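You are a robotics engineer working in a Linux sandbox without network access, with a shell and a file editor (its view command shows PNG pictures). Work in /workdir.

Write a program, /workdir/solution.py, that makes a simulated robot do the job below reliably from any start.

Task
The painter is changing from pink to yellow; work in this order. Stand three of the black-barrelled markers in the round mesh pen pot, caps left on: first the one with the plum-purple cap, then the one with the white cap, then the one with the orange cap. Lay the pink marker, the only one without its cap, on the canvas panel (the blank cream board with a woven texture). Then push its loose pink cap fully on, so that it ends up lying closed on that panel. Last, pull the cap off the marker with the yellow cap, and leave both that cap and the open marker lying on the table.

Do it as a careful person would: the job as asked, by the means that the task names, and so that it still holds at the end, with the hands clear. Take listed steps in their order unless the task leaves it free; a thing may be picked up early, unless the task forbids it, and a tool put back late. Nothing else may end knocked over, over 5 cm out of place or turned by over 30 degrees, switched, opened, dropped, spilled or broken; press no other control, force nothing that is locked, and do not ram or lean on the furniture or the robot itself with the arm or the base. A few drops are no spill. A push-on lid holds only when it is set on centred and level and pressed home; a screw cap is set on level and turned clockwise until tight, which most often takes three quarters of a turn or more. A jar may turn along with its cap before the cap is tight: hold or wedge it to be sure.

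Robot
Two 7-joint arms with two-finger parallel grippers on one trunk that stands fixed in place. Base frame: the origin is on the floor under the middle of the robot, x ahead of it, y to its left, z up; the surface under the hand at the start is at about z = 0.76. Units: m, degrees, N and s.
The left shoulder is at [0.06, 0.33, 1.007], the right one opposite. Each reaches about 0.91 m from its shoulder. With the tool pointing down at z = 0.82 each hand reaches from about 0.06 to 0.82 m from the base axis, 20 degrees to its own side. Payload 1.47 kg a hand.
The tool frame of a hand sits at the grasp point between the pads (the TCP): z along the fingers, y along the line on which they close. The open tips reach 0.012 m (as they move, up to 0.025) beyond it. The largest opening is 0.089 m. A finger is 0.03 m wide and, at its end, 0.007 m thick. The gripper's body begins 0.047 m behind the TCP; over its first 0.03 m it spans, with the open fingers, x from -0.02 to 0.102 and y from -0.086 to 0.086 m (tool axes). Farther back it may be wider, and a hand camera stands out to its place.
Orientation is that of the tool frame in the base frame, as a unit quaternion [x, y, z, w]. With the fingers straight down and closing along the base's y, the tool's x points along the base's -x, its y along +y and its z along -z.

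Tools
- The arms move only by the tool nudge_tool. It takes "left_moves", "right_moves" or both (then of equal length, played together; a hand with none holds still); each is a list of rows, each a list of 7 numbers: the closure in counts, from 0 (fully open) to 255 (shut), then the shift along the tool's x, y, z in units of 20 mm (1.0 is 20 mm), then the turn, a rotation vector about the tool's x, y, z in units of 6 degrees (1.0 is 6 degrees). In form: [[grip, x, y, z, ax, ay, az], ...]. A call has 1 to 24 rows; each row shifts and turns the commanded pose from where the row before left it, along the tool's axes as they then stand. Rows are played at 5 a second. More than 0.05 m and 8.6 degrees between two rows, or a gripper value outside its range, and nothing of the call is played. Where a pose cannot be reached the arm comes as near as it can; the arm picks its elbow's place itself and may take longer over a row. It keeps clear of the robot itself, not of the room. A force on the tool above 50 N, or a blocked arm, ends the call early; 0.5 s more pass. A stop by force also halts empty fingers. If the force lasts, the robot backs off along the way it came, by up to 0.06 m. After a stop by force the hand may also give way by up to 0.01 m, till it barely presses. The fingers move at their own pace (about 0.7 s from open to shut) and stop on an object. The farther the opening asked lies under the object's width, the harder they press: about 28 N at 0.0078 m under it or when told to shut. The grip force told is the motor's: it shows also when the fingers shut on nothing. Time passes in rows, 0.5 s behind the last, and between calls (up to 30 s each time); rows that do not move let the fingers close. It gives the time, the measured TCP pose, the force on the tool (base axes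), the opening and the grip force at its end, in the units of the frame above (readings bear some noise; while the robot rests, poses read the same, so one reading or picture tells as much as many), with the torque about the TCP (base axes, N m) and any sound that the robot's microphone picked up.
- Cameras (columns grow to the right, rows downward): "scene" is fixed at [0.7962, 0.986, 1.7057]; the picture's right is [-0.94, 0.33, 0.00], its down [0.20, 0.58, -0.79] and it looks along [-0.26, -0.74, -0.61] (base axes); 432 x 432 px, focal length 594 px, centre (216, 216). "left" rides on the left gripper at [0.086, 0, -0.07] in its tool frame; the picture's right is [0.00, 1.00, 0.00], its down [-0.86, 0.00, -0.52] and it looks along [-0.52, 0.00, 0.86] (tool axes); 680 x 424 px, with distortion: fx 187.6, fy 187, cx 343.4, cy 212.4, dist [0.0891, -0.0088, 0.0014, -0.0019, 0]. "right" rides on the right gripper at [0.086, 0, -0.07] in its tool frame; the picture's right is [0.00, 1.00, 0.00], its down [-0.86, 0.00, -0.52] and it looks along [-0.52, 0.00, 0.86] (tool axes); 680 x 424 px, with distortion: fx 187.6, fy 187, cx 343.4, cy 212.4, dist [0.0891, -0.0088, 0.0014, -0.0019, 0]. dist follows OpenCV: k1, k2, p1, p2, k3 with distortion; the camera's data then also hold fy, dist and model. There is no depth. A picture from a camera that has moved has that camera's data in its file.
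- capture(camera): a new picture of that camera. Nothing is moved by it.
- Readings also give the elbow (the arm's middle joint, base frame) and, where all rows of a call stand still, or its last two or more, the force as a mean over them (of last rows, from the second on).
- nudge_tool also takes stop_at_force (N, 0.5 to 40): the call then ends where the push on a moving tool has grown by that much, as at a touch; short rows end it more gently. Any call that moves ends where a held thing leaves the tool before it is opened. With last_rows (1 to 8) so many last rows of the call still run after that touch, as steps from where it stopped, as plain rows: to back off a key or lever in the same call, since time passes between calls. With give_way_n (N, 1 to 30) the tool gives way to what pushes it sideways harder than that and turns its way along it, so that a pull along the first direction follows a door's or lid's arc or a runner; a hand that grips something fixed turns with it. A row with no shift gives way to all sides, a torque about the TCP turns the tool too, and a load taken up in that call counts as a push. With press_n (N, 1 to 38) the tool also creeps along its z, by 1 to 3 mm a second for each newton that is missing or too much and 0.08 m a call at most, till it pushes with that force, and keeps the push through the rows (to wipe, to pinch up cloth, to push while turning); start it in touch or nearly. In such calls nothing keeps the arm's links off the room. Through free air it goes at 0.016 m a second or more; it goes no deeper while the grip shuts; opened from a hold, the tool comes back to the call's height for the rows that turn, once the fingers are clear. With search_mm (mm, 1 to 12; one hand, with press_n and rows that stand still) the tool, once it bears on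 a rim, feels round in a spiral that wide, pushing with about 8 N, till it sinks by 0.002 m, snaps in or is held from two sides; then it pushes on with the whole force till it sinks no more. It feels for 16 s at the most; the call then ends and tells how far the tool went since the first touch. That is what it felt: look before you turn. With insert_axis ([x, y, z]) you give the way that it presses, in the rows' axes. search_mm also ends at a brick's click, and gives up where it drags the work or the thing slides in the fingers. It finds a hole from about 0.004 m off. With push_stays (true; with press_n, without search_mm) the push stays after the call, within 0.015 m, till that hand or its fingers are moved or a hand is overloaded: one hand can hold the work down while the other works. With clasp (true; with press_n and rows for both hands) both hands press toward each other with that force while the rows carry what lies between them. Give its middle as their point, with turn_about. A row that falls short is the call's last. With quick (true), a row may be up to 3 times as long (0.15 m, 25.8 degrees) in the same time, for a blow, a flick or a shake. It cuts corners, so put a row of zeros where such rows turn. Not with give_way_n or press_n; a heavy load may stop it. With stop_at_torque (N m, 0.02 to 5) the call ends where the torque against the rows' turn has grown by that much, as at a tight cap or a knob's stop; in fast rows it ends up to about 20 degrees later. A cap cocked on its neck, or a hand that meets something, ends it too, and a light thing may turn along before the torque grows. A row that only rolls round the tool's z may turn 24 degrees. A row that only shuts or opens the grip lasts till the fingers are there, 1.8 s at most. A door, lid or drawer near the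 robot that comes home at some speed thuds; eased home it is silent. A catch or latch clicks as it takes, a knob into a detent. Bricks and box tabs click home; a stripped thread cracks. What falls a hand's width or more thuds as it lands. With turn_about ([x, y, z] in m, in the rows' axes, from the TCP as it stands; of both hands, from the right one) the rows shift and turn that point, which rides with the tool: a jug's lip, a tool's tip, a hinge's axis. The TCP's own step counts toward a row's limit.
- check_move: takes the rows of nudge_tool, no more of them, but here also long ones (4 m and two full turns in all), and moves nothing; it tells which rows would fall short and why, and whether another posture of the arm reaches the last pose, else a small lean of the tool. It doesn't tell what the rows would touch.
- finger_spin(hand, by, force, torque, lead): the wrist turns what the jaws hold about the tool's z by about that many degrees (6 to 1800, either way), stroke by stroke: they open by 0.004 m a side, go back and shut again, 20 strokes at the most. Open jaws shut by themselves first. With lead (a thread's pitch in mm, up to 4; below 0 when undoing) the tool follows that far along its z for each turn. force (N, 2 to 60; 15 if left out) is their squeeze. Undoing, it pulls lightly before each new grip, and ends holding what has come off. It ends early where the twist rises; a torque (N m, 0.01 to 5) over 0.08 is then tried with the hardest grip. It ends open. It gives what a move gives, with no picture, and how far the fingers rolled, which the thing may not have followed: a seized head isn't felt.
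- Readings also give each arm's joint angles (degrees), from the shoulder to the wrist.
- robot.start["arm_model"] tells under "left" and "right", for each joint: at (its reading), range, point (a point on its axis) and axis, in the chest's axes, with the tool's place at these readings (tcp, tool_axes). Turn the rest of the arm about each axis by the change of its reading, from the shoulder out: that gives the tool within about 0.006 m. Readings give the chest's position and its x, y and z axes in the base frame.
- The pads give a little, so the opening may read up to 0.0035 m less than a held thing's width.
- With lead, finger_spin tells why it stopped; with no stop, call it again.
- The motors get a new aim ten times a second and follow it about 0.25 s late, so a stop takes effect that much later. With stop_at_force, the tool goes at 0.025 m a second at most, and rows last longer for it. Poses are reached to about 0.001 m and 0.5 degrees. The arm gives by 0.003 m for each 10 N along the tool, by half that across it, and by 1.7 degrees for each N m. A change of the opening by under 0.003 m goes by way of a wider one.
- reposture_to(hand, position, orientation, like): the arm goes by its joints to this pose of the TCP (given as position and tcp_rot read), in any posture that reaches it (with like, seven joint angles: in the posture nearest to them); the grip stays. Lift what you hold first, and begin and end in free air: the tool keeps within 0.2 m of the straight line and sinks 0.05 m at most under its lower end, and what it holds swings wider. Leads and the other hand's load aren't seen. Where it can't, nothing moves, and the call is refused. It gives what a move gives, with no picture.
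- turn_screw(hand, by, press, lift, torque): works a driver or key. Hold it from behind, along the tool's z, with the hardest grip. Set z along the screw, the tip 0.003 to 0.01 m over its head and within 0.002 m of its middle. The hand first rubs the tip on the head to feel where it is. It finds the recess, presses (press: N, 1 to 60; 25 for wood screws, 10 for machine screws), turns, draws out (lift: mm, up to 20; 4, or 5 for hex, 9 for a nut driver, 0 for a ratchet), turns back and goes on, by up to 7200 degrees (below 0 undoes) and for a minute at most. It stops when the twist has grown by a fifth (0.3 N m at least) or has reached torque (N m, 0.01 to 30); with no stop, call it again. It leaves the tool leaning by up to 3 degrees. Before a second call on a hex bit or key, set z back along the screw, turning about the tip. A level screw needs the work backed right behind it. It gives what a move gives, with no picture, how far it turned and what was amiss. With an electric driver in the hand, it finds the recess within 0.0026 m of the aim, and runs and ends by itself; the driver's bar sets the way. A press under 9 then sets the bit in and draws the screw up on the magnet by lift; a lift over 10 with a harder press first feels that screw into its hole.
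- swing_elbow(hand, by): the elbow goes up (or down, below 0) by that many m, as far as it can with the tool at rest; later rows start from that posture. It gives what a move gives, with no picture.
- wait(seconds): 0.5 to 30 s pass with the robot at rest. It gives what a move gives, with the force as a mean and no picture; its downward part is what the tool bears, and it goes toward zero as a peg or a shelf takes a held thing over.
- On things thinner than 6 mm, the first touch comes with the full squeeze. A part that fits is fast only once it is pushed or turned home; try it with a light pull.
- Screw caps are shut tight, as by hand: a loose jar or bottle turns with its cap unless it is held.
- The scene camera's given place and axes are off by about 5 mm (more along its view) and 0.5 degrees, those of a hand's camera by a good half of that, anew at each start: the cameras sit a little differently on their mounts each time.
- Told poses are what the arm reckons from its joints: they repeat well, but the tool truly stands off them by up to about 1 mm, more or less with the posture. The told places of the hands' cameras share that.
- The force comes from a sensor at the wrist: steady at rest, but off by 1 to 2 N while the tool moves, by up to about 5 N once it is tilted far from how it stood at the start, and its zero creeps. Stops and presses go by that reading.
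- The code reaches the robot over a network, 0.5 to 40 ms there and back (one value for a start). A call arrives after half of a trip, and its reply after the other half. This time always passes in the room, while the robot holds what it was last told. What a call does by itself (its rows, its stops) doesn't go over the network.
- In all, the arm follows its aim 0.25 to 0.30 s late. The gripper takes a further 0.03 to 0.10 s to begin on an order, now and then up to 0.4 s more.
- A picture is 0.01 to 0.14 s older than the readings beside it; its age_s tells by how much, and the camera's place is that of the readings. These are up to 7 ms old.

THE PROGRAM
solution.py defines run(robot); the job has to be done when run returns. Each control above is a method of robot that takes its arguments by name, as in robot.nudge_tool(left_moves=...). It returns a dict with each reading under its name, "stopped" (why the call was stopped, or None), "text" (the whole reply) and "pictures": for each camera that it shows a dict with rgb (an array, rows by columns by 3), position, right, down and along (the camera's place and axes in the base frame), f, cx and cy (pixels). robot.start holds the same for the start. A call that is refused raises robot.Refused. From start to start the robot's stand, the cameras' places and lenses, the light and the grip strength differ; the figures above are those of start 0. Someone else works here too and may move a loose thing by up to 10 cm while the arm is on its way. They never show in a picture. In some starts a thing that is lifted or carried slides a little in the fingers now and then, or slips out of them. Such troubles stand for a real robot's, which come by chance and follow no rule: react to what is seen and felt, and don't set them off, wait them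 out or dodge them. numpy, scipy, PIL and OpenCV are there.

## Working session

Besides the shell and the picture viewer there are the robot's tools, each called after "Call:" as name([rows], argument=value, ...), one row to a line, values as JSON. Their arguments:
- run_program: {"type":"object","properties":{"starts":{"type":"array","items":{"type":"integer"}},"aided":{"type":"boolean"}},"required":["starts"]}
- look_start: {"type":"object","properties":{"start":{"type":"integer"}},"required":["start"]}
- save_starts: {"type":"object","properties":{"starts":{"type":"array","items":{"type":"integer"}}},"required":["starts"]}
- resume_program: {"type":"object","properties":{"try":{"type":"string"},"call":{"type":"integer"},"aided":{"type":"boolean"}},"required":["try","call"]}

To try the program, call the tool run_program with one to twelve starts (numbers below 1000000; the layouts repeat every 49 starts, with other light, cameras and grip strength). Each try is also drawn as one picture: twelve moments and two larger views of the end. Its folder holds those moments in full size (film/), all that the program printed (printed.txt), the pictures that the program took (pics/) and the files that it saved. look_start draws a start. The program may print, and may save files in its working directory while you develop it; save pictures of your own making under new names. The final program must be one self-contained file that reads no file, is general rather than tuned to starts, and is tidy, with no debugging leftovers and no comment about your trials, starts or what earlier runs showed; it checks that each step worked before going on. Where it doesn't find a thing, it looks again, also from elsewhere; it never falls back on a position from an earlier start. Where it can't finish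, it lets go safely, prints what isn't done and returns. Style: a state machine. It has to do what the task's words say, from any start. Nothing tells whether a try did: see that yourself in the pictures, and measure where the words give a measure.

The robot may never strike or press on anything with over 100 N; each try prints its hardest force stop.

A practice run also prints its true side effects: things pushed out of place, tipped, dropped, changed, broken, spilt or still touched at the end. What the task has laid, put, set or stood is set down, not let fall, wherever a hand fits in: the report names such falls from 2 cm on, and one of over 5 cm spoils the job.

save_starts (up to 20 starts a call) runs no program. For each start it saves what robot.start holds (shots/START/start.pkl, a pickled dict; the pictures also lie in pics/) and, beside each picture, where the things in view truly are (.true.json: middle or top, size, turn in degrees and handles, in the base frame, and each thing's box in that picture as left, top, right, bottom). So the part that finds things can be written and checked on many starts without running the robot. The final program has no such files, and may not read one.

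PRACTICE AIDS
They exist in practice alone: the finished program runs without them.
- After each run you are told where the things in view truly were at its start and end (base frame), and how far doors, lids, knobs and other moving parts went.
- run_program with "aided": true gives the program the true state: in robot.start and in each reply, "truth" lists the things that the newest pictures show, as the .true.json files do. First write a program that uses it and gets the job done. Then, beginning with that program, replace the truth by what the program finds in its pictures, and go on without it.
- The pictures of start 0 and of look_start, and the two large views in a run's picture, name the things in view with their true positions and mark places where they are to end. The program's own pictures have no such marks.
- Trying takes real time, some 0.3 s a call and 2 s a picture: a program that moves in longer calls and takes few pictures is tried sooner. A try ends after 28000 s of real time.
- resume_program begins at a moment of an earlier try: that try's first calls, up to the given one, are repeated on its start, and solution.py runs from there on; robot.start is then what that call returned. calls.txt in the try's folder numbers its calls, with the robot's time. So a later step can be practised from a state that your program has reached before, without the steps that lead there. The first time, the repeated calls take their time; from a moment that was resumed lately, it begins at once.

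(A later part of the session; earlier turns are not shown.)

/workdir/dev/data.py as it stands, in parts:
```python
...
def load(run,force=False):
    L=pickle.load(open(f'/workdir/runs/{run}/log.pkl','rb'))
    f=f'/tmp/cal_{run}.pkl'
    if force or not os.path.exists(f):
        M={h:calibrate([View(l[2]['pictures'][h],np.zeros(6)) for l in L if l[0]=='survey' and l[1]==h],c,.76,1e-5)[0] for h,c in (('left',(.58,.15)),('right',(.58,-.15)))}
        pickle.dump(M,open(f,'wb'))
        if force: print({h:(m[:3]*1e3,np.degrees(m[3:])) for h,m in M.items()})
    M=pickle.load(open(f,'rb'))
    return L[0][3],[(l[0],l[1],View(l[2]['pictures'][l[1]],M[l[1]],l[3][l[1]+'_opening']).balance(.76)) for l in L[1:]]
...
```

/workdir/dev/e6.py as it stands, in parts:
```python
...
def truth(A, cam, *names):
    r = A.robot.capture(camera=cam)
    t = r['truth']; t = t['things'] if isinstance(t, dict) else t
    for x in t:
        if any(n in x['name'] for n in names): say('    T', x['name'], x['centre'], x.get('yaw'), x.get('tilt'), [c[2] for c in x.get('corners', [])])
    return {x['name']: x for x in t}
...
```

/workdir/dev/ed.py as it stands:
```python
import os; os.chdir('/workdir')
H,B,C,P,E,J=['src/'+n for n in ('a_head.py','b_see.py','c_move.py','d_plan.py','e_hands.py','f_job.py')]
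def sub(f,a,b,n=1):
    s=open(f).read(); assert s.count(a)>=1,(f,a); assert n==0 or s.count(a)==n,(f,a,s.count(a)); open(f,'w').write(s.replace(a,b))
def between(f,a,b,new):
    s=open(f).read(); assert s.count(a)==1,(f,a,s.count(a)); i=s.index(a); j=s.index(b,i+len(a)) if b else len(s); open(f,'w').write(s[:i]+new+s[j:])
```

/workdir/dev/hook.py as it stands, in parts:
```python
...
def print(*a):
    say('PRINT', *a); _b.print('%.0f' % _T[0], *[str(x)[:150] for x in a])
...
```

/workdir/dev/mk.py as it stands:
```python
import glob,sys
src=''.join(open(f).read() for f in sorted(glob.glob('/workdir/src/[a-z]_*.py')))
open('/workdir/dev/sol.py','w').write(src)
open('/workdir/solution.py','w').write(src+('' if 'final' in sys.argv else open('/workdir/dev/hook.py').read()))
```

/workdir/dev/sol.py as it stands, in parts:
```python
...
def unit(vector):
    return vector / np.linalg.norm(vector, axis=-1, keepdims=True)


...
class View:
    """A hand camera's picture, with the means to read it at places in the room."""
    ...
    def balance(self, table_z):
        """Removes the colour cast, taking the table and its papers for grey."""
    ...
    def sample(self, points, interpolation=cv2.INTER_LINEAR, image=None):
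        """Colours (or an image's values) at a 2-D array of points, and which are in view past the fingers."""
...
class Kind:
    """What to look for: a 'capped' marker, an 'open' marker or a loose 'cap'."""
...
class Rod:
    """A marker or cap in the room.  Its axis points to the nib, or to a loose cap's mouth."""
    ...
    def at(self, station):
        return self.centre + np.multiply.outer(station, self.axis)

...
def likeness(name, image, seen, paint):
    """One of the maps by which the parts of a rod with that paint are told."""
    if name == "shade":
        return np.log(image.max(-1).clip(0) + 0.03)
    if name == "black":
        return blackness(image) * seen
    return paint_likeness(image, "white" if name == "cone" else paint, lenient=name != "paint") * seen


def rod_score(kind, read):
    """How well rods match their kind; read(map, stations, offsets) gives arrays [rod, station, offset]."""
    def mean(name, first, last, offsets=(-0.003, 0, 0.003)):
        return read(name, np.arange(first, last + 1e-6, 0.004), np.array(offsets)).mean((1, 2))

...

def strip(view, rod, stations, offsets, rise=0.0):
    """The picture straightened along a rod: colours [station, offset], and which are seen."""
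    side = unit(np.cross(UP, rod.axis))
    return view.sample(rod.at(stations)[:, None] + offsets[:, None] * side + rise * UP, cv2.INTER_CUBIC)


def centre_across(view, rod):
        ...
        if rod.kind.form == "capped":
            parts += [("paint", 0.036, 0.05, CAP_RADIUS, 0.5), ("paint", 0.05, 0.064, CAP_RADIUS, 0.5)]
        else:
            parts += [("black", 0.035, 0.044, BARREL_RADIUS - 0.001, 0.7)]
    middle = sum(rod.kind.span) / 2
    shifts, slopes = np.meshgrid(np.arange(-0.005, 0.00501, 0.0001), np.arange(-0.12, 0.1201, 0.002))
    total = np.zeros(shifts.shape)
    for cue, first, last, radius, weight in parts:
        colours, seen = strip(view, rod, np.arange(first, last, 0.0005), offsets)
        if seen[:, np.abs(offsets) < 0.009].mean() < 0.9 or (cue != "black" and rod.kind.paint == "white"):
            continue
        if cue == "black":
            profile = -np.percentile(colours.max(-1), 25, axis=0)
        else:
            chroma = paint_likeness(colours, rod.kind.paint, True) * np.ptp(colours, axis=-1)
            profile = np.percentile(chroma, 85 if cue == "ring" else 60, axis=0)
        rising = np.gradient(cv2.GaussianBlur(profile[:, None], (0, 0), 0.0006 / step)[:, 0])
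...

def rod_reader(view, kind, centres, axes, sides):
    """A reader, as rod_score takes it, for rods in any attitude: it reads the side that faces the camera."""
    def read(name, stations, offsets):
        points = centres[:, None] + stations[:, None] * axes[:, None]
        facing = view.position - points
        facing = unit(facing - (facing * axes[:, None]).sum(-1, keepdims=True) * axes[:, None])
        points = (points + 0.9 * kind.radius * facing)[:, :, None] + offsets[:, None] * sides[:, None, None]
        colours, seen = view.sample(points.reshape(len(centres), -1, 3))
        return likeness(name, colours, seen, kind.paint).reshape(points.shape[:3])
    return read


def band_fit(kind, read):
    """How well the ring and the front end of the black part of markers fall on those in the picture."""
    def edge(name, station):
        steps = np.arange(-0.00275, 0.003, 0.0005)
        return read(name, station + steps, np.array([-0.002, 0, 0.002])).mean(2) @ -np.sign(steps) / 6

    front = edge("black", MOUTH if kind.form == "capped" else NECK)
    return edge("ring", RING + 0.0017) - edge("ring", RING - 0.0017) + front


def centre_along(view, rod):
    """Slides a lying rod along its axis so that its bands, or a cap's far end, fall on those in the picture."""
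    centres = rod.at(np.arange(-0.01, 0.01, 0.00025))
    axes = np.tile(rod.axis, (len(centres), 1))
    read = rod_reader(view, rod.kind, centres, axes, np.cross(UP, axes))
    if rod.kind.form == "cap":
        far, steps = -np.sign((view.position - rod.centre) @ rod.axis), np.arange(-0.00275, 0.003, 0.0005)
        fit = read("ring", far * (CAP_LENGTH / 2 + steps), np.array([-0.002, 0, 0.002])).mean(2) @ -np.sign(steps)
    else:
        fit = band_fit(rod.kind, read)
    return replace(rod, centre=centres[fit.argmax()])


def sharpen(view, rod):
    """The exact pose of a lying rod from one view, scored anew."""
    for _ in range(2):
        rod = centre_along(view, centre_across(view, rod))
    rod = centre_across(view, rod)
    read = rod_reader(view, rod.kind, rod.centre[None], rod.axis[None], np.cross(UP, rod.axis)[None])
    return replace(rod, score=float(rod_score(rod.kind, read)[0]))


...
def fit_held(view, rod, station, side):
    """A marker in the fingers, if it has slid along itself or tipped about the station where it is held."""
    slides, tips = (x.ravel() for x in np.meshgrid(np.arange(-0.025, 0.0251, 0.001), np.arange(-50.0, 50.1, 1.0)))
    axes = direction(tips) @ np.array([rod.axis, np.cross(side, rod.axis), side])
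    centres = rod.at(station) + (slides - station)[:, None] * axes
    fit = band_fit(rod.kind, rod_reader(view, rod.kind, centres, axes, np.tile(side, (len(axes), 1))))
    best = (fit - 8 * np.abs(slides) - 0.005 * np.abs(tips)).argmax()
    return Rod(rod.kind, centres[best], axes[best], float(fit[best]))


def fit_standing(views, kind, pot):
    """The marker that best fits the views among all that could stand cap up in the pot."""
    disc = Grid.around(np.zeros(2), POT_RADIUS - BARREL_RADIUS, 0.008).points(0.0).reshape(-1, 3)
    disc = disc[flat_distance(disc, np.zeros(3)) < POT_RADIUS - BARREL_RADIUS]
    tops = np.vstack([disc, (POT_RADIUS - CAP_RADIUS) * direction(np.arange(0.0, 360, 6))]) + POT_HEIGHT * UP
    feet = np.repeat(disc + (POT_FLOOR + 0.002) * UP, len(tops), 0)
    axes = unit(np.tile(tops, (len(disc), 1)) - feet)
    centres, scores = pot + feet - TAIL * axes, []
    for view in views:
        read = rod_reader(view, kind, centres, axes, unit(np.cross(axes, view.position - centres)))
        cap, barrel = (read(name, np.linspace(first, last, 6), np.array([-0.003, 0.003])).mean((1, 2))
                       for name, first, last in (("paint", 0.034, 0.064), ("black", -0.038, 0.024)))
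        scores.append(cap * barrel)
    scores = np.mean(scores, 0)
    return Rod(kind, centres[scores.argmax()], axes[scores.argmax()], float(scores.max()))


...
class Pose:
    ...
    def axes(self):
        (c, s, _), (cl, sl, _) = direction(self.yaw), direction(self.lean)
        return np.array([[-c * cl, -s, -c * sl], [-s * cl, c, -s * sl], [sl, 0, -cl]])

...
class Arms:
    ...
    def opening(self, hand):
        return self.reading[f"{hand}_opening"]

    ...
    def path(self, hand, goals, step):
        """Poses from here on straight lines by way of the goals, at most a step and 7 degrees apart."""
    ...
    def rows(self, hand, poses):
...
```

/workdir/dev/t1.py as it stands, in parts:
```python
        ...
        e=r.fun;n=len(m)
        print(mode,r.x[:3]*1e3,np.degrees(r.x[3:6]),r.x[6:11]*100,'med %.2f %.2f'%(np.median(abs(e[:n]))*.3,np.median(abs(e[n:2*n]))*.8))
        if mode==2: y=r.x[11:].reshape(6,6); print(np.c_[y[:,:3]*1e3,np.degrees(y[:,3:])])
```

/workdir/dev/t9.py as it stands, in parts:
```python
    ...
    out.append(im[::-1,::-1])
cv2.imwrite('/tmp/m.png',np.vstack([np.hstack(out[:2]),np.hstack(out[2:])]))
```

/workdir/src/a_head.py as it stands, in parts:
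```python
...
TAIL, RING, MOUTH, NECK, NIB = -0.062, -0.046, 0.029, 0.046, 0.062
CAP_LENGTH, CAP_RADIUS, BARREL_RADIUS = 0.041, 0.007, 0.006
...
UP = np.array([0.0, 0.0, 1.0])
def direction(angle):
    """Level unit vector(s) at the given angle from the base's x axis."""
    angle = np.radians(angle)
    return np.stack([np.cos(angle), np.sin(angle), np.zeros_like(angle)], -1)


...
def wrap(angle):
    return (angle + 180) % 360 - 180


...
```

```bash
cd /workdir && cut -c1-170 runs/011_start3/log.txt | grep -E "find_pot|PRINT|>>|None|fit_|roll_aside|close_on|yellow"
```

```text
  55.9    find_pot -> ([0.4295, -0.104, 0.761], 0.5502)
  68.6    find -> <capped yellow marker [694.8, -96.5, 766.4] h54.1 e0.0 s0.80 err(-1.0 -2.9 -0.6) tilt89>
  93.0 > roll_aside <capped plum marker [593.7, 110.7, 766.4] h66.9 e0.0 s0.94 err(-1.3 -0.2 -0.6) tilt89> G(left 0 0)
 106.4 > close_on <capped plum marker [582.8, 115.7, 766.4] h67.1 e0.0 s0.96 err(-1.3 -0.3 -0.6) tilt89> G(left -52 0) view
 127.7    fit_held -> <capped plum marker [446.0, 288.9, 817.3] h-30.1 e10.1 s0.89 err(-18.3 -0.3 6.3) tilt89>
 141.4 > close_on <capped plum marker [472.2, 266.7, 766.4] h-26.6 e0.0 s0.68 err(-0.6 -5.0 -0.6) tilt89> G(left 55 45) view
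 153.5       >> 65 left hand out of reach, approached as far as the arm can: row 15 (row 15: joint 7 at its end (1 is at the shoulder); short by 0.025 m and 0.0 degrees)
 153.5 PRINT Setback (stand the plum marker in the pot): the left arm fell short
 164.2    fit_held -> <capped plum marker [480.1, 280.4, 812.4] h-29.9 e-1.0 s2.13 err(-0.5 -1.0 0.4) tilt90>
 207.8    find_pot -> ([0.428, -0.1025, 0.7599], 0.4673)
 207.8    find -> None
 207.8    find -> <capped yellow marker [699.2, -104.3, 766.4] h54.3 e0.0 s0.46 err(-4.7 -11.0 -0.6) tilt89>
 234.0 > close_on <capped plum marker [479.6, 280.4, 766.4] h-31.5 e0.0 s0.99 err(-0.3 -2.1 -0.6) tilt90> G(left 55 45) view
 246.1       >> 104 left hand out of reach, approached as far as the arm can: row 15 (row 15: joint 7 at its end (1 is at the shoulder); short by 0.021 m and 0.0 degrees)
 246.1 PRINT Setback (stand the plum marker in the pot): the left arm fell short
 256.9    fit_held -> <capped plum marker [421.3, 360.1, 811.8] h-60.2 e-0.1 s2.21 err(0.1 0.3 -0.2) tilt90>
 300.5    find_pot -> ([0.428, -0.104, 0.7599], 0.5712)
 300.5    find -> None
 300.5    find -> <capped yellow marker [694.4, -97.0, 766.4] h56.4 e0.0 s0.87 err(-1.7 -2.8 -0.6) tilt89>
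 316.0    find_pot -> ([0.429, -0.102, 0.7599], 0.8725)
 316.0    fit_standing -> <capped plum marker [439.7, -119.5, 820.2] h14.5 e63.1 s0.00 err(-99.6 -468.5 53.2) tilt90>
 316.0 PRINT Setback (stand the plum marker in the pot): the capped plum marker is not in sight
 358.0    find_pot -> ([0.5615, 0.1765, 0.7599], 0.2111)
 358.0 PRINT Setback (stand the plum marker in the pot): the pot is not in sight
 403.8    find_pot -> ([0.428, -0.1025, 0.7599], 0.5469)
 403.8    find -> None
 403.8    find -> <capped yellow marker [695.3, -96.5, 766.4] h54.4 e0.0 s0.66 err(-0.7 -3.3 -0.6) tilt89>
 419.8    find_pot -> ([0.429, -0.1025, 0.7599], 0.8727)
 419.8    fit_standing -> <capped plum marker [447.3, -113.8, 823.9] h-8.4 e72.2 s0.00 err(96.9 -463.6 56.9) tilt90>
 419.8 PRINT Setback (stand the plum marker in the pot): the capped plum marker is not in sight
 463.9    find_pot -> ([0.4295, -0.1025, 0.7599], 0.5048)
 463.9    find -> None
 463.9    find -> <capped yellow marker [699.7, -105.1, 766.4] h54.3 e0.0 s0.45 err(-5.1 -11.9 -0.6) tilt89>
 482.9 > close_on <capped plum marker [418.0, 358.0, 766.4] h-59.4 e0.0 s0.92 err(0.3 -1.4 -0.6) tilt90> G(left 55 45) view
 499.8    fit_held -> <capped plum marker [404.4, -123.2, 960.7] h-140.2 e77.7 s1.46 err(0.7 -1.6 0.7) tilt12>
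 499.8    find_pot -> ([0.4305, -0.1025, 0.7599], 0.7563)
 517.9    find_pot -> ([0.4305, -0.1015, 0.7599], 0.7634)
 517.9    fit_standing -> <capped plum marker [418.7, -114.9, 822.4] h-146.3 e68.0 s0.45 err(1.8 2.2 -1.6) tilt20>
 525.0 > close_on <capped white marker [607.4, 96.1, 766.4] h69.1 e0.0 s1.00 err(-2.9 -0.5 -1.6) tilt89> G(left 55 45) view
 544.7    fit_held -> <capped white marker [420.0, -134.5, 963.1] h-130.0 e79.5 s2.50 err(1.1 -0.4 -0.9) tilt11>
 544.7    find_pot -> ([0.4295, -0.1025, 0.7599], 0.6530)
 563.2    find_pot -> ([0.4305, -0.1015, 0.7599], 0.7015)
 563.2    fit_standing -> <capped white marker [431.0, -114.4, 818.8] h-138.5 e60.3 s0.73 err(-2.6 0.1 -4.2) tilt25>
 565.8    find_pot -> ([0.4305, -0.1015, 0.7599], 0.6991)
 565.8    fit_standing -> <capped orange marker [419.3, -109.4, 820.4] h-164.5 e63.5 s0.00 err(259.2 -108.0 53.4) tilt89>
 565.8 PRINT Setback (stand the orange marker in the pot): the capped orange marker is not in sight
 609.8    find_pot -> ([0.4295, -0.104, 0.7599], 0.5203)
 609.8    find -> <capped yellow marker [694.8, -96.8, 766.4] h56.8 e0.0 s0.89 err(-1.4 -3.0 -0.6) tilt89>
 632.0 > close_on <capped orange marker [698.6, -145.7, 766.4] h57.7 e0.0 s0.98 err(-1.2 -1.4 -0.6) tilt89> G(right -52 0) view
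 645.6    fit_held -> <capped orange marker [539.6, -138.8, 810.5] h90.0 e-0.2 s1.65 err(-0.8 0.4 -0.5) tilt89>
 662.5 > close_on <capped orange marker [540.9, -142.7, 766.4] h90.6 e0.0 s0.98 err(-3.7 0.2 -0.6) tilt89> G(left 55 45) view
 679.3    fit_held -> <capped orange marker [396.3, -113.9, 961.6] h-140.4 e80.2 s2.25 err(1.8 -0.4 -2.4) tilt11>
 679.3    find_pot -> ([0.4295, -0.102, 0.7599], 0.5832)
 698.0    find_pot -> ([0.4305, -0.102, 0.7599], 0.6374)
 698.0    fit_standing -> <capped orange marker [410.5, -94.2, 823.2] h-158.4 e70.2 s0.71 err(1.5 -0.3 -0.8) tilt21>
 706.4 > close_on <open pink marker [656.2, -41.1, 765.9] h70.2 e0.0 s0.97 err(-1.0 -0.6 -0.1) tilt90> G(right 0 -10) view
 725.0    fit_held -> <open pink marker [380.5, 143.5, 815.0] h89.9 e-2.0 s2.56 err(-1.5 0.5 -1.0) tilt90>
 771.0 > close_on <pink cap [628.3, 8.8, 766.9] h-3.9 e0.0 s0.85 err(0.3 -1.2 -1.1) tilt90> G(left -3 -15) view
 790.9 > close_on <open pink marker [380.8, 144.5, 769.9] h90.3 e0.0 s0.98 err(-1.5 0.2 -0.1) tilt90> G(right -20 -15) view
 815.0       >> 373 heard: snap
 834.5 > fetch_yellow
 847.8    find -> <capped yellow marker [694.6, -96.4, 766.4] h54.5 e0.0 s0.88 err(-1.1 -2.7 -0.6) tilt89>
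 847.8 > close_on <capped yellow marker [694.6, -96.4, 766.4] h54.5 e0.0 s0.88 err(-1.1 -2.7 -0.6) tilt89> G(right -52 0 flip) view
 856.6 > put_down right <capped yellow marker [560.0, -200.0, 766.4] h90.0 e0.0 s1.00 err(-106.0 133.0 -0.6) tilt89>
 861.1    fit_held -> <capped yellow marker [560.0, -199.9, 819.6] h89.9 e8.9 s2.16 err(0.1 0.0 8.6) tilt90>
 871.4 > uncap_yellow
 879.3    find -> <capped yellow marker [561.7, -201.2, 766.4] h89.5 e0.0 s0.90 err(-1.2 -0.7 -0.6) tilt90>
 879.3 > close_on <capped yellow marker [561.7, -201.2, 766.4] h89.5 e0.0 s0.90 err(-1.2 -0.7 -0.6) tilt90> G(right -20 -15) view
 899.7       >> 414 heard: pop
 899.7 > leave_yellow
 914.1 > look_for open yellow marker
 920.8    find -> None
 925.1    find -> None
 925.1 PRINT Setback (leave the yellow marker and its cap on the table): the open yellow marker is no longer where it was
 969.0    find_pot -> ([0.4475, -0.1745, 0.7599], 0.1970)
 969.0 PRINT Setback (leave the yellow marker and its cap on the table): the pot is not in sight
1015.0    find_pot -> ([0.4295, -0.1025, 0.7599], 0.3880)
1015.0    find -> <open yellow marker [563.5, -200.5, 765.9] h89.2 e0.0 s0.99 err(-0.5 -1.5 -0.1) tilt90>
1015.0    find -> <yellow cap [564.4, -99.4, 766.9] h88.3 e0.0 s0.79 err(-1.4 -1.5 -0.1) tilt90>
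1015.0 > leave_yellow
1015.0 > look_for open yellow marker
1023.9    find -> None
1028.6    find -> None
1028.6 PRINT Setback (leave the yellow marker and its cap on the table): the open yellow marker is no longer where it was
1072.9    find_pot -> ([0.4295, -0.1025, 0.7599], 0.4687)
1072.9    find -> <open yellow marker [561.2, -200.5, 765.9] h90.7 e0.0 s0.46 err(-0.5 0.8 -0.1) tilt90>
1072.9    find -> <yellow cap [563.5, -100.0, 766.9] h-98.1 e0.0 s0.87 err(1.9 0.8 -0.1) tilt90>
1072.9 > leave_yellow
1072.9 > look_for open yellow marker
1082.4    find -> None
1089.0    find -> None
1089.0 PRINT Setback (leave the yellow marker and its cap on the table): the open yellow marker is no longer where it was
1134.5    find_pot -> ([0.4295, -0.104, 0.7599], 0.5216)
1134.5    find -> <open yellow marker [562.9, -200.7, 765.9] h89.3 e0.0 s1.00 err(-0.7 -0.9 -0.1) tilt90>
1134.5    find -> <yellow cap [562.9, -100.7, 766.9] h-98.0 e0.0 s0.89 err(2.7 0.3 -0.1) tilt90>
1134.5 > leave_yellow
1134.5 > look_for open yellow marker
1144.6    find -> None
1151.4    find -> <open yellow marker [565.3, -201.0, 765.9] h87.7 e0.0 s0.45 err(-0.9 -3.3 -0.1) tilt90>
1151.4 > look_for yellow cap
1154.1    find -> <yellow cap [564.3, -99.4, 766.9] h-97.3 e0.0 s0.88 err(1.2 1.5 -0.1) tilt90>
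1161.9    find_pot -> ([0.4305, -0.102, 0.7599], 0.6438)
1161.9    fit_standing -> <capped plum marker [412.9, -112.2, 823.7] h-150.3 e71.5 s0.62 err(5.2 0.8 -0.3) tilt21>
1161.9    fit_standing -> <capped white marker [430.4, -113.3, 819.1] h-141.3 e60.9 s0.78 err(-2.8 -1.2 -3.9) tilt25>
1161.9    fit_standing -> <capped orange marker [417.9, -105.4, 819.9] h169.7 e62.6 s0.81 err(-7.8 10.2 -4.1) tilt21>
1164.8 PRINT The job is done.
```

```bash
cd /workdir && ls runs/011_start0/pics | head -5; ls runs/011_start0/pics | wc -l; python3 - <<'EOF'
import pickle
V=pickle.load(open('runs/011_start0/views.pkl','rb'))
print(len(V), V[0]['n'], V[0]['pic'].keys(), V[0]['mount'])
t=V[3]['truth']
print(list(t))
for k in t:
    if 'yellow' in k: print(t[k])
EOF
head -12 runs/011_start0/calls.txt; du -sh runs; df -h /workdir | tail -1
```

```text
000_left.json
000_left.png
000_right.json
000_right.png
000_scene.json
90
42 3 dict_keys(['position', 'right', 'down', 'along', 'f', 'cx', 'cy', 'fy', 'dist', 'model', 'age_s']) [0. 0. 0. 0. 0. 0.]
['plum paint marker', 'pen pot', 'white paint marker', 'orange paint marker', 'pink paint marker', 'small canvas panel', 'yellow paint marker', 'plum marker cap', 'white marker cap', 'stained backing sheet', 'pink marker cap', 'flower painting', 'dark blue marker cap', 'dark blue paint marker', 'dark green paint marker']
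{'name': 'yellow paint marker', 'centre': [0.743, -0.044, 0.767], 'size': [0.012, 0.012, 0.124], 'yaw': -123.0, 'tilt': 89, 'foot_top_z': [0.76, 0.774]}
1 2.8 s nudge_tool
2 5.6 s nudge_tool
3 5.6 s capture
4 9.7 s nudge_tool
5 9.7 s capture
6 13.7 s nudge_tool
7 13.8 s capture
8 17.8 s nudge_tool
9 17.8 s capture
10 20.6 s nudge_tool
11 20.7 s capture
12 26.1 s nudge_tool
587M	runs
/dev/vda        252G  2.1G   80G   3% /
```

```bash
cd /workdir && ls runs/011_start0/pics | grep png | tr '\n' ' '; cat > dev/ds.py <<'EOF'
import sys,os,pickle,time,glob; sys.path.insert(0,'/workdir/dev')
from sol import *
np.set_printoptions(suppress=True,linewidth=200,precision=2)
def load(run):
    d=f'/workdir/runs/{run}'; V=pickle.load(open(d+'/views.pkl','rb'))
    files=sorted(f for f in glob.glob(d+'/pics/*.png') if not os.path.basename(f).startswith('000'))
    assert len(files)==len(V),(len(files),len(V))
    mounts={}
    for v in V:
        if np.any(v['mount']): mounts.setdefault(v['hand'],v['mount'])
    out=[]
    for v,f in zip(V,files):
        pic=dict(v['pic'],rgb=cv2.imread(f)[...,::-1])
        w=View(pic,mounts[v['hand']],v['reading'][v['hand']+'_opening']).balance(.76)
        w.n,w.hand,w.truth,w.reading,w.file=v['n'],v['hand'],v['truth'],v['reading'],f
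        out.append(w)
    return out
def true_rod(view,paint):
    """true pose from marker + cap entries; None if unknown"""
    t=view.truth; m,c=t.get(paint+' paint marker'),t.get(paint+' marker cap')
    if m is None: return None
    if c is not None and abs(np.linalg.norm(np.subtract(c['centre'],m['centre']))-.0495)<.003:
        return Rod(Kind(paint,'capped'),np.array(m['centre']),unit(np.subtract(c['centre'],m['centre'])))
    return None
EOF
cd dev; cat > t10.py <<'EOF'
from ds import *
# crops of yellow/orange/plum in start0 survey views
V=load('011_start0'); rows=[]
for paint in ('yellow','orange'):
    tiles=[]
    for v in V[:36]:
        r=true_rod(v,paint)
        if r is None: continue
        im,seen=strip(v,r,np.arange(-.075,.085,.0005),np.arange(-.014,.014,.0005))
        d=np.linalg.norm(v.position-r.centre)
        if seen.mean()<.7 or d>.36: continue
        s=sharpen(v,r); im=(im.clip(0,1)**.7*255).astype(np.uint8)[...,::-1].copy()
        cv2.putText(im,'%d'%v.n,(0,10),0,.4,(0,255,0)); cv2.putText(im,'%.2f'%s.score,(0,22),0,.4,(0,255,0));cv2.putText(im,'d%.2f'%d,(0,316),0,.4,(0,255,0))
        tiles.append(im)
    rows.append(np.hstack((tiles+[tiles[0]*0]*20)[:20]))
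cv2.imwrite('/tmp/m.png',np.vstack(rows))
EOF
python3 t10.py
```

```text
000_left.png 000_right.png 000_scene.png 004_left.png 006_left.png 009_left.png 011_left.png 014_left.png 018_left.png 022_right.png 024_right.png 027_right.png 029_right.png 032_right.png 036_right.png 054_left.png 057_left.png 059_left.png 062_left.png 064_left.png 068_left.png 072_right.png 074_right.png 077_right.png 079_right.png 081_right.png 085_right.png 102_left.png 104_left.png 107_left.png 109_left.png 111_left.png 115_left.png 118_right.png 121_right.png 123_right.png 125_right.png 127_right.png 131_right.png 140_left.png 148_left.png 155_left.png 165_left.png 167_left.png 176_left.png 
```

View /tmp/m.png

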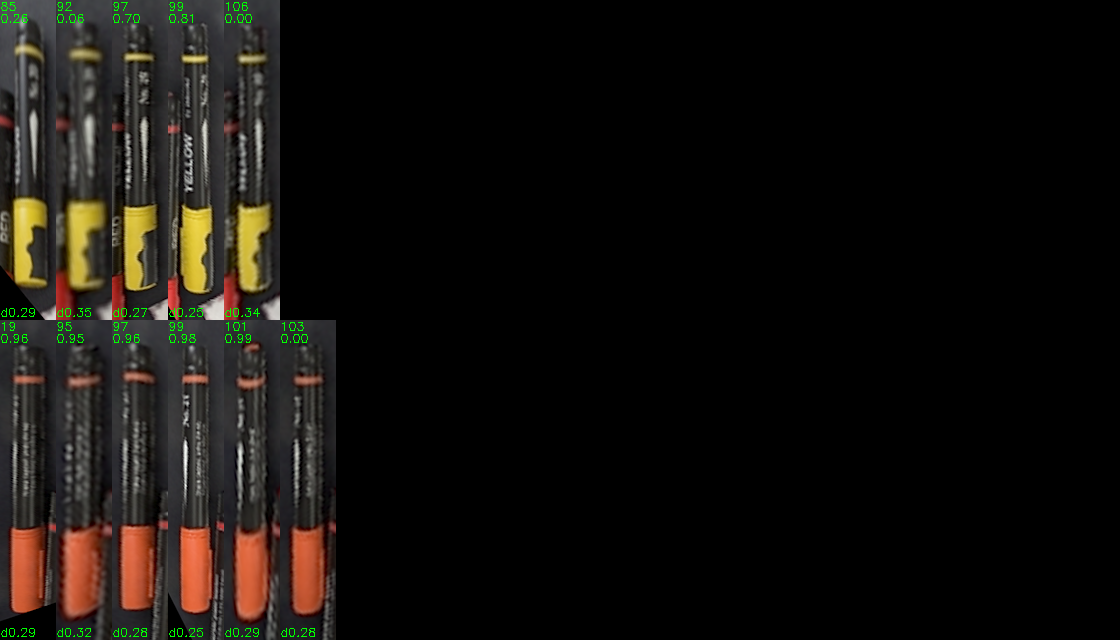

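```bash
cd /workdir/dev; cat >> ds.py <<'EOF'
def fill_truth(V):
    """carry the truth over pictures that do not list a thing, where it stands still before and after"""
    names={n for v in V for n in v.truth}
    for n in names:
        idx=[i for i,v in enumerate(V) if n in v.truth]
        for i,v in enumerate(V):
            if n in v.truth: continue
            a=[j for j in idx if j<i][-1:]; b=[j for j in idx if j>i][:1]
            if (a and b and np.abs(np.subtract(V[a[0]].truth[n]['centre'],V[b[0]].truth[n]['centre'])).max()<.0011) or (not a and b[0]<12):
                v.truth=dict(v.truth); v.truth[n]=V[b[0]].truth[n]
    return V
def true_rods(v):
    out={}
    for p in ('plum','white','orange','yellow','pink'):
        r=true_rod(v,p); m,c=v.truth.get(p+' paint marker'),v.truth.get(p+' marker cap')
        if r is not None: out[r.kind]=r
        elif m and c and p in('yellow','pink'):
            if abs(m['tilt']-90)<3:
                a=direction(m['yaw']) if abs(wrap(m['yaw']+110))<1 else None
                h=70. if abs(m['centre'][2]-.766)<.0006 and p=='pink' else 90.
                out[Kind(p,'open')]=Rod(Kind(p,'open'),np.array(m['centre']),direction(h))
            out[Kind(p,'cap')]=Rod(Kind(p,'cap'),np.array(c['centre']),direction(-4. if p=='pink' else 90.))
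    return out
def err(r,t):
    d=(r.centre-t.centre)*1e3; h=wrap(r.heading-t.heading)
    if r.kind.form=='cap': h=wrap(2*h)/2
    return np.array([d@t.axis,d@np.cross(UP,t.axis),h])
EOF
cat > t11.py <<'EOF'
from ds import *
V=fill_truth(load('011_start0'))
for v in V:
    if v.n in (85,92,106,103):
        for k,t in true_rods(v).items():
            if k.paint not in ('yellow','orange'): continue
            r=t; s=''
            for f in (centre_across,centre_along,centre_across,centre_along):
                r=f(v,r); s+=str(err(r,t))
            read=rod_reader(v,k,t.centre[None],t.axis[None],np.cross(UP,t.axis)[None])
            print(v.n,k,s,rod_score(k,read),'%.2f'%sharpen(v,t).score)
EOF
python3 t11.py
```

```text
85 capped orange marker [ 0.  -0.4  0. ][-1.  -0.4  0. ][-1.  -0.4  0. ][-1.  -0.4  0. ] [0.67] 0.63
85 capped yellow marker [0.   4.93 1.03][0.25 4.93 1.03][0.25 5.12 1.26][0.25 5.12 1.26] [0.74] 0.26
92 capped orange marker [ 0.    0.05 -0.69][-0.25  0.05 -0.69][-0.25  0.05 -0.69][-0.25  0.05 -0.69] [0.96] 0.97
92 capped yellow marker [ 0.   -4.48 -0.23][-2.25 -4.48 -0.23][-2.23  0.11 -1.49][-1.73  0.1  -1.49] [0.77] 0.06
103 capped orange marker [0.   1.   1.49][-0.25  0.99  1.49][-0.25  0.99  1.49][-0.25  0.99  1.49] [0.] 0.00
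103 capped yellow marker [ 0.02  2.9  -5.71][-4.71  3.37 -5.71][ -4.9    1.28 -11.42][-14.7    3.26 -11.42] [0.] 0.00
106 capped orange marker [0.   1.13 1.03][0.5  1.14 1.03][0.48 2.2  2.98][0.73 2.21 2.98] [0.] 0.00
106 capped yellow marker [ 0.01 -3.65 -3.55][-0.99 -3.59 -3.55][-0.81 -0.81 -0.46][-0.81 -0.81 -0.46] [0.] 0.00
```

```bash
cd /workdir/dev; cat > t12.py <<'EOF'
from ds import *
def factors(kind,read):
    def mean(name, first, last, offsets=(-0.003, 0, 0.003)):
        return read(name, np.arange(first, last + 1e-6, 0.004), np.array(offsets)).mean((1, 2))
    across, near_ring = np.array([-0.003, 0, 0.003]), RING + np.arange(-0.003, 0.0031, 0.001)
    band = read("ring", near_ring, across)
    beside = np.minimum(*(read("black", near_ring + shift, across).mean(2) for shift in (-0.006, 0.006)))
    barrel = np.min([mean("black", -0.058, -0.052), mean("black", -0.038, -0.006), mean("black", -0.004, 0.022)], 0)
    steps = np.diff(read("shade", np.arange(-0.04, 0.025, 0.004), np.arange(-0.009, 0.0091, 0.002)), axis=2)
    low, high = np.percentile(steps, (30, 70), axis=1)
    streaks = (low.clip(0) - high.clip(None, 0)).sum(1)
    return np.array([band.mean(2).max(),beside.max(),barrel[0],streaks[0],mean('paint',.034,.066)[0],mean('cone',.049,.053,(-.001,.001))[0]])
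tiles=[]
for run in sys.argv[1:]:
  for v in fill_truth(load(run)):
    for k,t in true_rods(v).items():
        if k.form=='cap' or t.centre[2]>.775: continue
        im,seen=strip(v,t,np.arange(-.07,.078,.0006),np.arange(-.014,.014,.0006)); d=np.linalg.norm(v.position-t.centre)
        if seen.mean()<.98 or d>.33: continue
        read=rod_reader(v,k,t.centre[None],t.axis[None],np.cross(UP,t.axis)[None]); s0=rod_score(k,read)[0]; r=sharpen(v,t)
        if r.score<.5:
            print(len(tiles),run[4:],v.n,k.paint,'d%.2f'%d,factors(k,read),'%.2f %.2f'%(s0,r.score),err(r,t))
            im=(im.clip(0,1)**.7*255).astype(np.uint8)[...,::-1].copy(); cv2.putText(im,'%d'%len(tiles),(0,10),0,.4,(0,255,0)); tiles.append(im)
tiles=(tiles+[tiles[0]*0]*48)[:48]
cv2.imwrite('/tmp/m.png',np.vstack([np.hstack(tiles[:24]),np.hstack(tiles[24:])]))
EOF
python3 t12.py 011_start{0,1,2,3}
```

```text
0 start0 81 pink d0.30 [0.98 1.   0.91 0.32 0.   0.98] 0.39 0.40 [-0.5   0.3   0.11]
1 start1 7 pink d0.32 [0.82 0.67 0.72 2.11 0.06 0.77] 0.78 0.45 [ 0.75  3.59 -0.46]
2 start1 57 white d0.32 [0.46 1.   0.99 1.4  0.88 0.96] 0.54 0.43 [-2.2   2.04 -0.02]
3 start1 78 yellow d0.31 [0.64 1.   0.86 3.03 0.15 0.  ] 0.18 0.19 [-2.25 -0.3   0.  ]
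4 start1 78 pink d0.26 [0.51 0.73 0.85 1.66 0.04 0.48] 0.44 0.28 [-2.    3.18 -0.23]
5 start2 7 yellow d0.32 [0.78 0.91 0.83 2.57 0.5  0.  ] 0.57 0.15 [1.51 3.37 0.92]
6 start2 79 yellow d0.30 [0.53 1.   0.86 1.76 0.13 0.  ] 0.00 0.15 [-2.75 -0.75 -0.57]
7 start2 79 pink d0.26 [0.75 0.5  0.74 1.22 0.02 0.38] 0.38 0.30 [-5.01  2.92 -3.42]
8 start2 119 white d0.28 [1.   0.67 0.43 2.76 0.96 1.  ] 0.46 0.26 [1.5  5.09 0.11]
9 start2 137 yellow d0.29 [0.93 0.97 0.89 2.49 0.59 0.  ] 0.71 0.32 [1.5  2.9  0.34]
10 start2 169 white d0.24 [1.   1.   0.48 1.56 0.95 1.  ] 0.57 0.25 [1.28 5.75 0.23]
11 start2 171 white d0.26 [1.   0.95 0.56 0.79 0.96 1.  ] 0.73 0.13 [-0.64  6.46 -2.97]
12 start2 173 white d0.28 [1.   1.   0.5  0.81 0.97 1.  ] 0.63 0.23 [ 1.63 -8.25  1.94]
13 start2 175 white d0.26 [1.   1.   0.62 1.05 1.   1.  ] 0.90 0.11 [0.91 8.1  0.79]
14 start2 187 yellow d0.32 [0.82 0.9  0.82 2.74 0.46 0.  ] 0.63 0.19 [1.94 3.38 0.34]
15 start2 200 pink d0.32 [0.99 1.   0.86 0.15 0.   0.93] 0.00 0.31 [ 1.23 -1.85 -2.06]
16 start2 223 white d0.28 [1.   0.67 0.44 2.8  0.98 1.  ] 0.49 0.34 [1.5  4.71 0.8 ]
17 start3 7 pink d0.32 [0.94 0.67 0.77 1.62 0.03 1.  ] 0.74 0.39 [-6.95 -2.66  0.13]
18 start3 80 plum d0.25 [0.98 1.   0.96 1.04 1.   0.  ] 0.96 0.31 [ 0.28  2.88 -5.72]
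19 start3 121 pink d0.30 [0.98 0.82 0.77 1.64 0.02 1.  ] 0.87 0.26 [-0.3   2.56 -5.71]
20 start3 150 plum d0.26 [0.85 1.   0.99 0.5  0.92 0.  ] 0.72 0.11 [ 1.26  3.29 -5.94]
21 start3 186 yellow d0.27 [0.94 1.   0.77 1.11 0.53 0.  ] 0.65 0.22 [-1.02 -4.66  4.35]
22 start3 206 plum d0.33 [0.8  1.   1.   0.4  0.96 0.  ] 0.52 0.01 [ 3.26  3.24 -4.23]
23 start3 220 plum d0.19 [0.88 1.   0.92 0.86 0.91 0.  ] 0.89 0.25 [ 0.5  -3.9   1.72]
24 start3 241 yellow d0.30 [0.63 1.   0.85 2.61 0.23 0.  ] 0.17 0.43 [-2.25 -1.83  0.  ]
25 start3 241 pink d0.26 [0.86 0.85 0.86 1.05 0.03 0.9 ] 1.00 0.11 [-6.81  1.12 -5.12]
26 start3 276 pink d0.30 [0.94 0.87 0.81 1.47 0.01 1.  ] 0.79 0.17 [-1.58  2.07 -5.25]
27 start3 352 yellow d0.16 [0.96 1.   0.9  2.91 0.61 0.  ] 0.69 0.46 [0.25 2.53 1.15]
28 start3 428 yellow d0.27 [1.   1.   0.85 1.17 0.07 0.61] 0.90 0.00 [-0.75 -3.16 -3.2 ]
29 start3 430 yellow d0.27 [1.   1.   0.76 0.97 0.05 0.8 ] 1.00 0.00 [-0.48 -3.27 -3.77]
30 start3 480 yellow d0.25 [0.99 1.   0.76 0.75 0.03 0.49] 0.77 0.03 [-1.75 -2.8  -3.55]
31 start3 482 yellow d0.27 [1.   1.   0.8  1.25 0.04 0.59] 0.87 0.22 [-1.24 -2.73 -3.09]
32 start3 484 yellow d0.27 [1.   1.   0.79 1.22 0.05 0.88] 1.00 0.21 [-0.23 -3.37 -3.2 ]
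33 start3 503 yellow d0.28 [1.   1.   0.78 1.42 0.03 0.43] 0.70 0.49 [-0.5   0.89  0.92]
34 start3 505 yellow d0.25 [1.   1.   0.77 1.21 0.07 0.58] 0.87 0.40 [-0.74 -2.87 -2.4 ]
35 start3 507 yellow d0.25 [0.98 1.   0.77 1.03 0.03 1.  ] 1.00 0.30 [-0.75 -3.06 -2.86]
36 start3 511 yellow d0.27 [0.99 1.   0.82 0.61 0.04 0.78] 1.00 0.24 [ 0.25 -2.12 -2.98]
37 start3 514 yellow d0.27 [1.   1.   0.74 0.81 0.07 0.75] 1.00 0.18 [-0.25 -3.59 -3.43]
38 start3 539 yellow d0.27 [0.98 1.   0.78 1.37 0.03 0.97] 1.00 0.32 [-2.13 -2.61 -3.08]
39 start3 541 yellow d0.27 [1.   1.   0.78 1.59 0.04 0.67] 0.96 0.16 [-0.74 -2.05 -3.43]
40 start3 544 yellow d0.27 [1.   1.   0.67 1.29 0.07 0.73] 1.00 0.43 [-0.99 -3.45 -2.29]
41 start3 546 yellow d0.28 [0.99 1.   0.81 1.33 0.06 0.85] 1.00 0.04 [-1.18 -3.74 -4.  ]
```

View /tmp/m.png

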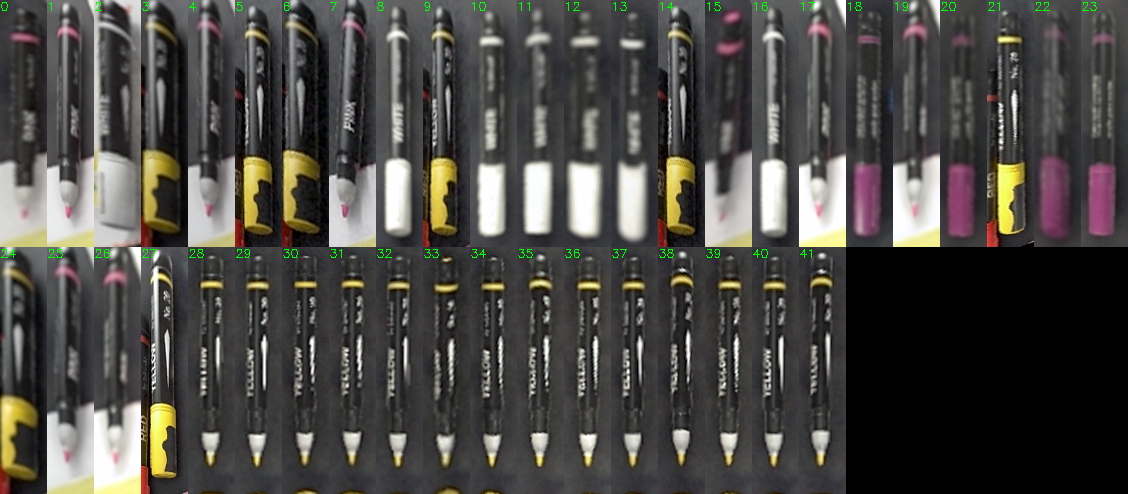

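```bash
cd /workdir/dev; cat > /tmp/p.py <<'EOF'
import sys; sys.path.insert(0,'/workdir/dev')
from ed import *
between(B,'def strip(view, rod','def band_fit(','''def rod_reader(view, kind, centres, axes):
    """A reader, as rod_score takes it, for rods in any attitude: it reads the side that faces the camera."""
    sides = unit(np.cross(view.position - centres, axes))
    facing = np.cross(axes, sides)

    def read(name, stations, offsets):
        rises = np.sqrt((kind.radius ** 2 - offsets ** 2).clip(0))
        across = offsets[:, None] * sides[:, None] + rises[:, None] * facing[:, None]
        points = (centres[:, None] + stations[:, None] * axes[:, None])[:, :, None] + across[:, None]
        colours, seen = view.sample(points.reshape(len(centres), -1, 3))
        return likeness(name, colours, seen, kind.paint).reshape(points.shape[:3])
    return read


def flank_parts(kind):
    """The stretches of a rod whose flanks may show: the map, first and last station, radius and weight."""
    if kind.form == "cap":
        return [("ring", first, first + 0.009, CAP_RADIUS, 1) for first in (-0.017, -0.0085, 0.0, 0.008)]
    parts = [("black", first, first + 0.014, BARREL_RADIUS, 0.6) for first in (-0.038, -0.022, -0.006, 0.01)]
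    parts += [("black", -0.057, -0.051, BARREL_RADIUS - 0.0003, 0.4), ("ring", -0.049, -0.043, BARREL_RADIUS, 1.5)]
    if kind.form == "open":
        return parts + [("black", 0.035, 0.044, BARREL_RADIUS - 0.001, 0.6), ("cone", 0.047, 0.051, 0.0043, 1),
                        ("ring", 0.055, 0.059, 0.0018, 0.5)]
    return parts + [("ring", 0.03, 0.038, CAP_RADIUS, 1), ("ring", 0.038, 0.052, CAP_RADIUS, 0.4),
                    ("ring", 0.052, 0.066, CAP_RADIUS, 0.4)]


def centre_across(view, rod):
    """Moves and turns a lying rod so that its flanks fall on the edges in the picture."""
    step, offsets = 0.0002, np.arange(-0.018, 0.01801, 0.0002)
    read, middle = rod_reader(view, rod.kind, rod.centre[None], rod.axis[None]), sum(rod.kind.span) / 2
    shifts, slopes = np.meshgrid(np.arange(-0.005, 0.00501, 0.0001), np.arange(-0.12, 0.1201, 0.002))
    total = -5 * np.abs(shifts) - 0.1 * np.abs(slopes)
    for name, first, last, radius, weight in flank_parts(rod.kind):
        stations = np.arange(first, last, 0.0005)
        if read("seen", stations, offsets).mean() < 0.9:
            continue
        profile = np.percentile(read(name, stations, offsets)[0], 80, axis=0).astype(np.float32)[:, None]
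        if name == "black":
            profile = cv2.morphologyEx(profile, cv2.MORPH_CLOSE, np.ones((round(0.004 / step), 1), np.uint8))
        rising = 10 * np.gradient(cv2.GaussianBlur(profile, (0, 0), 0.0008 / step)[:, 0])
        lines = shifts + slopes * ((first + last) / 2 - middle)
        edges = np.interp(lines - radius, offsets, rising).clip(0), np.interp(lines + radius, offsets, -rising).clip(0)
        total += weight * (np.sqrt(edges[0] * edges[1]) + 0.25 * (edges[0] + edges[1]))
    best = np.unravel_index(total.argmax(), total.shape)
    side = np.cross(UP, rod.axis)
    side /= unit(np.cross(view.position - rod.centre, rod.axis)) @ side
    axis = unit(rod.axis + slopes[best] * side)
    return replace(rod, centre=rod.at(middle) + shifts[best] * side - middle * axis, axis=axis)


''')
sub(B,'''    if name == "shade":
''','''    if name == "seen":
        return seen
    if name == "shade":
''')
sub(B,'rod_reader(view, rod.kind, centres, axes, np.cross(UP, axes))','rod_reader(view, rod.kind, centres, axes)')
sub(B,'rod_reader(view, rod.kind, rod.centre[None], rod.axis[None], np.cross(UP, rod.axis)[None])','rod_reader(view, rod.kind, rod.centre[None], rod.axis[None])')
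sub(B,'rod_reader(view, rod.kind, centres, axes, np.tile(side, (len(axes), 1)))','rod_reader(view, rod.kind, centres, axes)')
sub(B,'rod_reader(view, kind, centres, axes, unit(np.cross(axes, view.position - centres)))','rod_reader(view, kind, centres, axes)')
sub(B,'def rod_reader(','''def level_strip(view, rod, stations, offsets, rise=0.0):
    """Colours [station, offset] on a level plane along a rod, and which are seen."""
    side = unit(np.cross(UP, rod.axis))
    return view.sample(rod.at(stations)[:, None] + offsets[:, None] * side + rise * UP)


def rod_reader(''')
sub(B,'= strip(view','= level_strip(view',0)
sub(E,'= strip(view','= level_strip(view',0)
EOF
python3 /tmp/p.py; python3 mk.py; cat >> ds.py <<'EOF'
def cached(run):
    f=f'/tmp/ds_{run}.pkl'
    if not os.path.exists(f):
        V=fill_truth(load(run))
        for v in V: v.rgb=v.rgb.astype(np.float16)
        pickle.dump(V,open(f,'wb'))
    V=pickle.load(open(f,'rb'))
    for v in V: v.rgb=v.rgb.astype(np.float32)
    return V
strip=level_strip
EOF
cat > t13.py <<'EOF'
from ds import *
from collections import defaultdict
rng=np.random.default_rng(0); tiles=[]; S=defaultdict(list)
for run in sys.argv[1:]:
  R=[]
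  for v in cached(run):
    for k,t in true_rods(v).items():
        if t.centre[2]>.775: continue
        im,seen=strip(v,t,np.arange(-.07,.078,.0006)*(1 if k.form!='cap' else .45),np.arange(-.014,.014,.0006)); d=np.linalg.norm(v.position-t.centre)
        if seen.mean()<.98 or d>.33: continue
        g=replace(t,centre=t.centre+np.r_[rng.normal(0,.002,2),0],axis=direction(t.heading+rng.normal(0,2)))
        r=sharpen(v,g); R.append((v,k,t,r,d,im))
  off=np.median([r.centre-t.centre for v,k,t,r,d,im in R],0); print(run,'offset',off*1e3,len(R))
  for v,k,t,r,d,im in R:
        e=err(replace(r,centre=r.centre-off),t); S[str(k),d<.21].append(np.r_[e,r.score])
        if r.score<.45 or abs(e[1])>2.2 or abs(e[0])>4.5:
            print(len(tiles),run[4:],v.n,k,'d%.2f'%d,'%.2f'%r.score,e)
            im=(im.clip(0,1)**.7*255).astype(np.uint8)[...,::-1].copy(); cv2.putText(im,'%d'%len(tiles),(0,10),0,.4,(0,255,0)); tiles.append(im)
for k in sorted(S): a=np.array(S[k]); print(k,len(a),'mean',a.mean(0),'sd',a.std(0))
tiles=(tiles+[tiles[0]*0]*48)[:48]
cv2.imwrite('/tmp/m.png',np.vstack([np.hstack(tiles[:24]),np.hstack(tiles[24:])]))
EOF
python3 t13.py 011_start{0,1,2,3}
```

```text
011_start0 offset [-1.74  0.11  0.  ] 52
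0 start0 81 open pink marker d0.30 0.15 [-0.11 -1.07  0.72]
1 start0 87 open pink marker d0.31 0.16 [-1.52 -1.19  0.75]
2 start0 95 capped orange marker d0.32 0.96 [ 1.22 -2.91 -0.6 ]
3 start0 97 capped orange marker d0.28 0.97 [ 0.85 -3.14 -0.15]
011_start1 offset [-0.52 -0.96  0.  ] 41
4 start1 78 capped yellow marker d0.31 0.35 [-3.   -3.37  1.03]
011_start2 offset [ 1.   -0.33  0.  ] 79
5 start2 79 capped yellow marker d0.30 0.37 [-4.36 -2.93  0.76]
6 start2 119 capped white marker d0.28 0.36 [-2.1  -0.64  0.18]
7 start2 150 capped orange marker d0.28 0.94 [ 0.63 -2.28 -0.66]
8 start2 150 capped yellow marker d0.29 0.84 [ 1.93 -2.51 -0.92]
9 start2 185 pink cap d0.31 0.95 [-1.4   2.47 -0.93]
10 start2 223 capped white marker d0.28 0.44 [-1.45 -0.8   0.13]
011_start3 offset [-0.02 -1.72  0.  ] 177
11 start3 84 capped plum marker d0.29 0.43 [-1.33 -3.16 -0.64]
12 start3 86 capped plum marker d0.27 0.96 [-1.56 -2.99 -1.17]
13 start3 121 capped yellow marker d0.32 0.36 [ 1.83 -1.5   0.94]
14 start3 154 capped plum marker d0.26 0.58 [-1.81 -2.21 -1.94]
15 start3 202 capped plum marker d0.30 0.96 [ 0.25 -2.94 -1.01]
16 start3 241 capped yellow marker d0.30 0.56 [-2.61 -3.3   0.66]
17 start3 276 capped yellow marker d0.32 0.48 [ 1.03 -4.21 -1.93]
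18 start3 280 open pink marker d0.30 0.38 [-1.33 -0.46  1.03]
19 start3 352 capped yellow marker d0.16 0.24 [ 0.39 -0.74  0.91]
('capped orange marker', np.False_) 25 mean [ 0.6  -1.19 -0.18  0.95] sd [0.49 0.75 0.34 0.08]
('capped orange marker', np.True_) 4 mean [ 0.36 -0.36 -0.68  0.94] sd [1.31 0.15 0.89 0.06]
('capped pink marker', np.False_) 7 mean [-0.51  0.49 -0.31  0.85] sd [1.34 0.54 0.17 0.15]
('capped plum marker', np.False_) 39 mean [-0.49 -0.35 -0.65  0.9 ] sd [0.7  1.1  0.61 0.15]
('capped plum marker', np.True_) 17 mean [-0.23  0.04 -0.75  0.94] sd [0.77 1.02 0.47 0.09]
('capped white marker', np.False_) 47 mean [ 0.22  0.52 -0.73  0.82] sd [0.81 0.77 0.86 0.15]
('capped white marker', np.True_) 9 mean [-0.08  0.55 -0.57  0.92] sd [0.44 0.26 0.48 0.09]
('capped yellow marker', np.False_) 28 mean [-0.17 -0.9   0.44  0.73] sd [1.37 1.34 0.7  0.18]
('capped yellow marker', np.True_) 5 mean [ 0.44 -0.59  0.65  0.65] sd [0.13 0.29 0.55 0.24]
('open pink marker', np.False_) 51 mean [ 0.32 -0.35 -0.28  0.86] sd [1.47 0.91 1.18 0.2 ]
('open pink marker', np.True_) 4 mean [0.42 0.16 0.27 0.87] sd [0.4  0.3  0.3  0.17]
('open yellow marker', np.False_) 21 mean [ 0.96 -0.32 -0.35  0.97] sd [1.   0.47 0.16 0.11]
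('pink cap', np.False_) 57 mean [-0.08 -0.2  -1.66  0.94] sd [1.02 0.92 0.93 0.06]
('pink cap', np.True_) 12 mean [-0.38 -0.26 -1.27  0.94] sd [0.83 0.88 0.43 0.02]
('yellow cap', np.False_) 23 mean [-0.43 -0.92 -2.73  0.85] sd [0.82 0.81 2.39 0.07]
```

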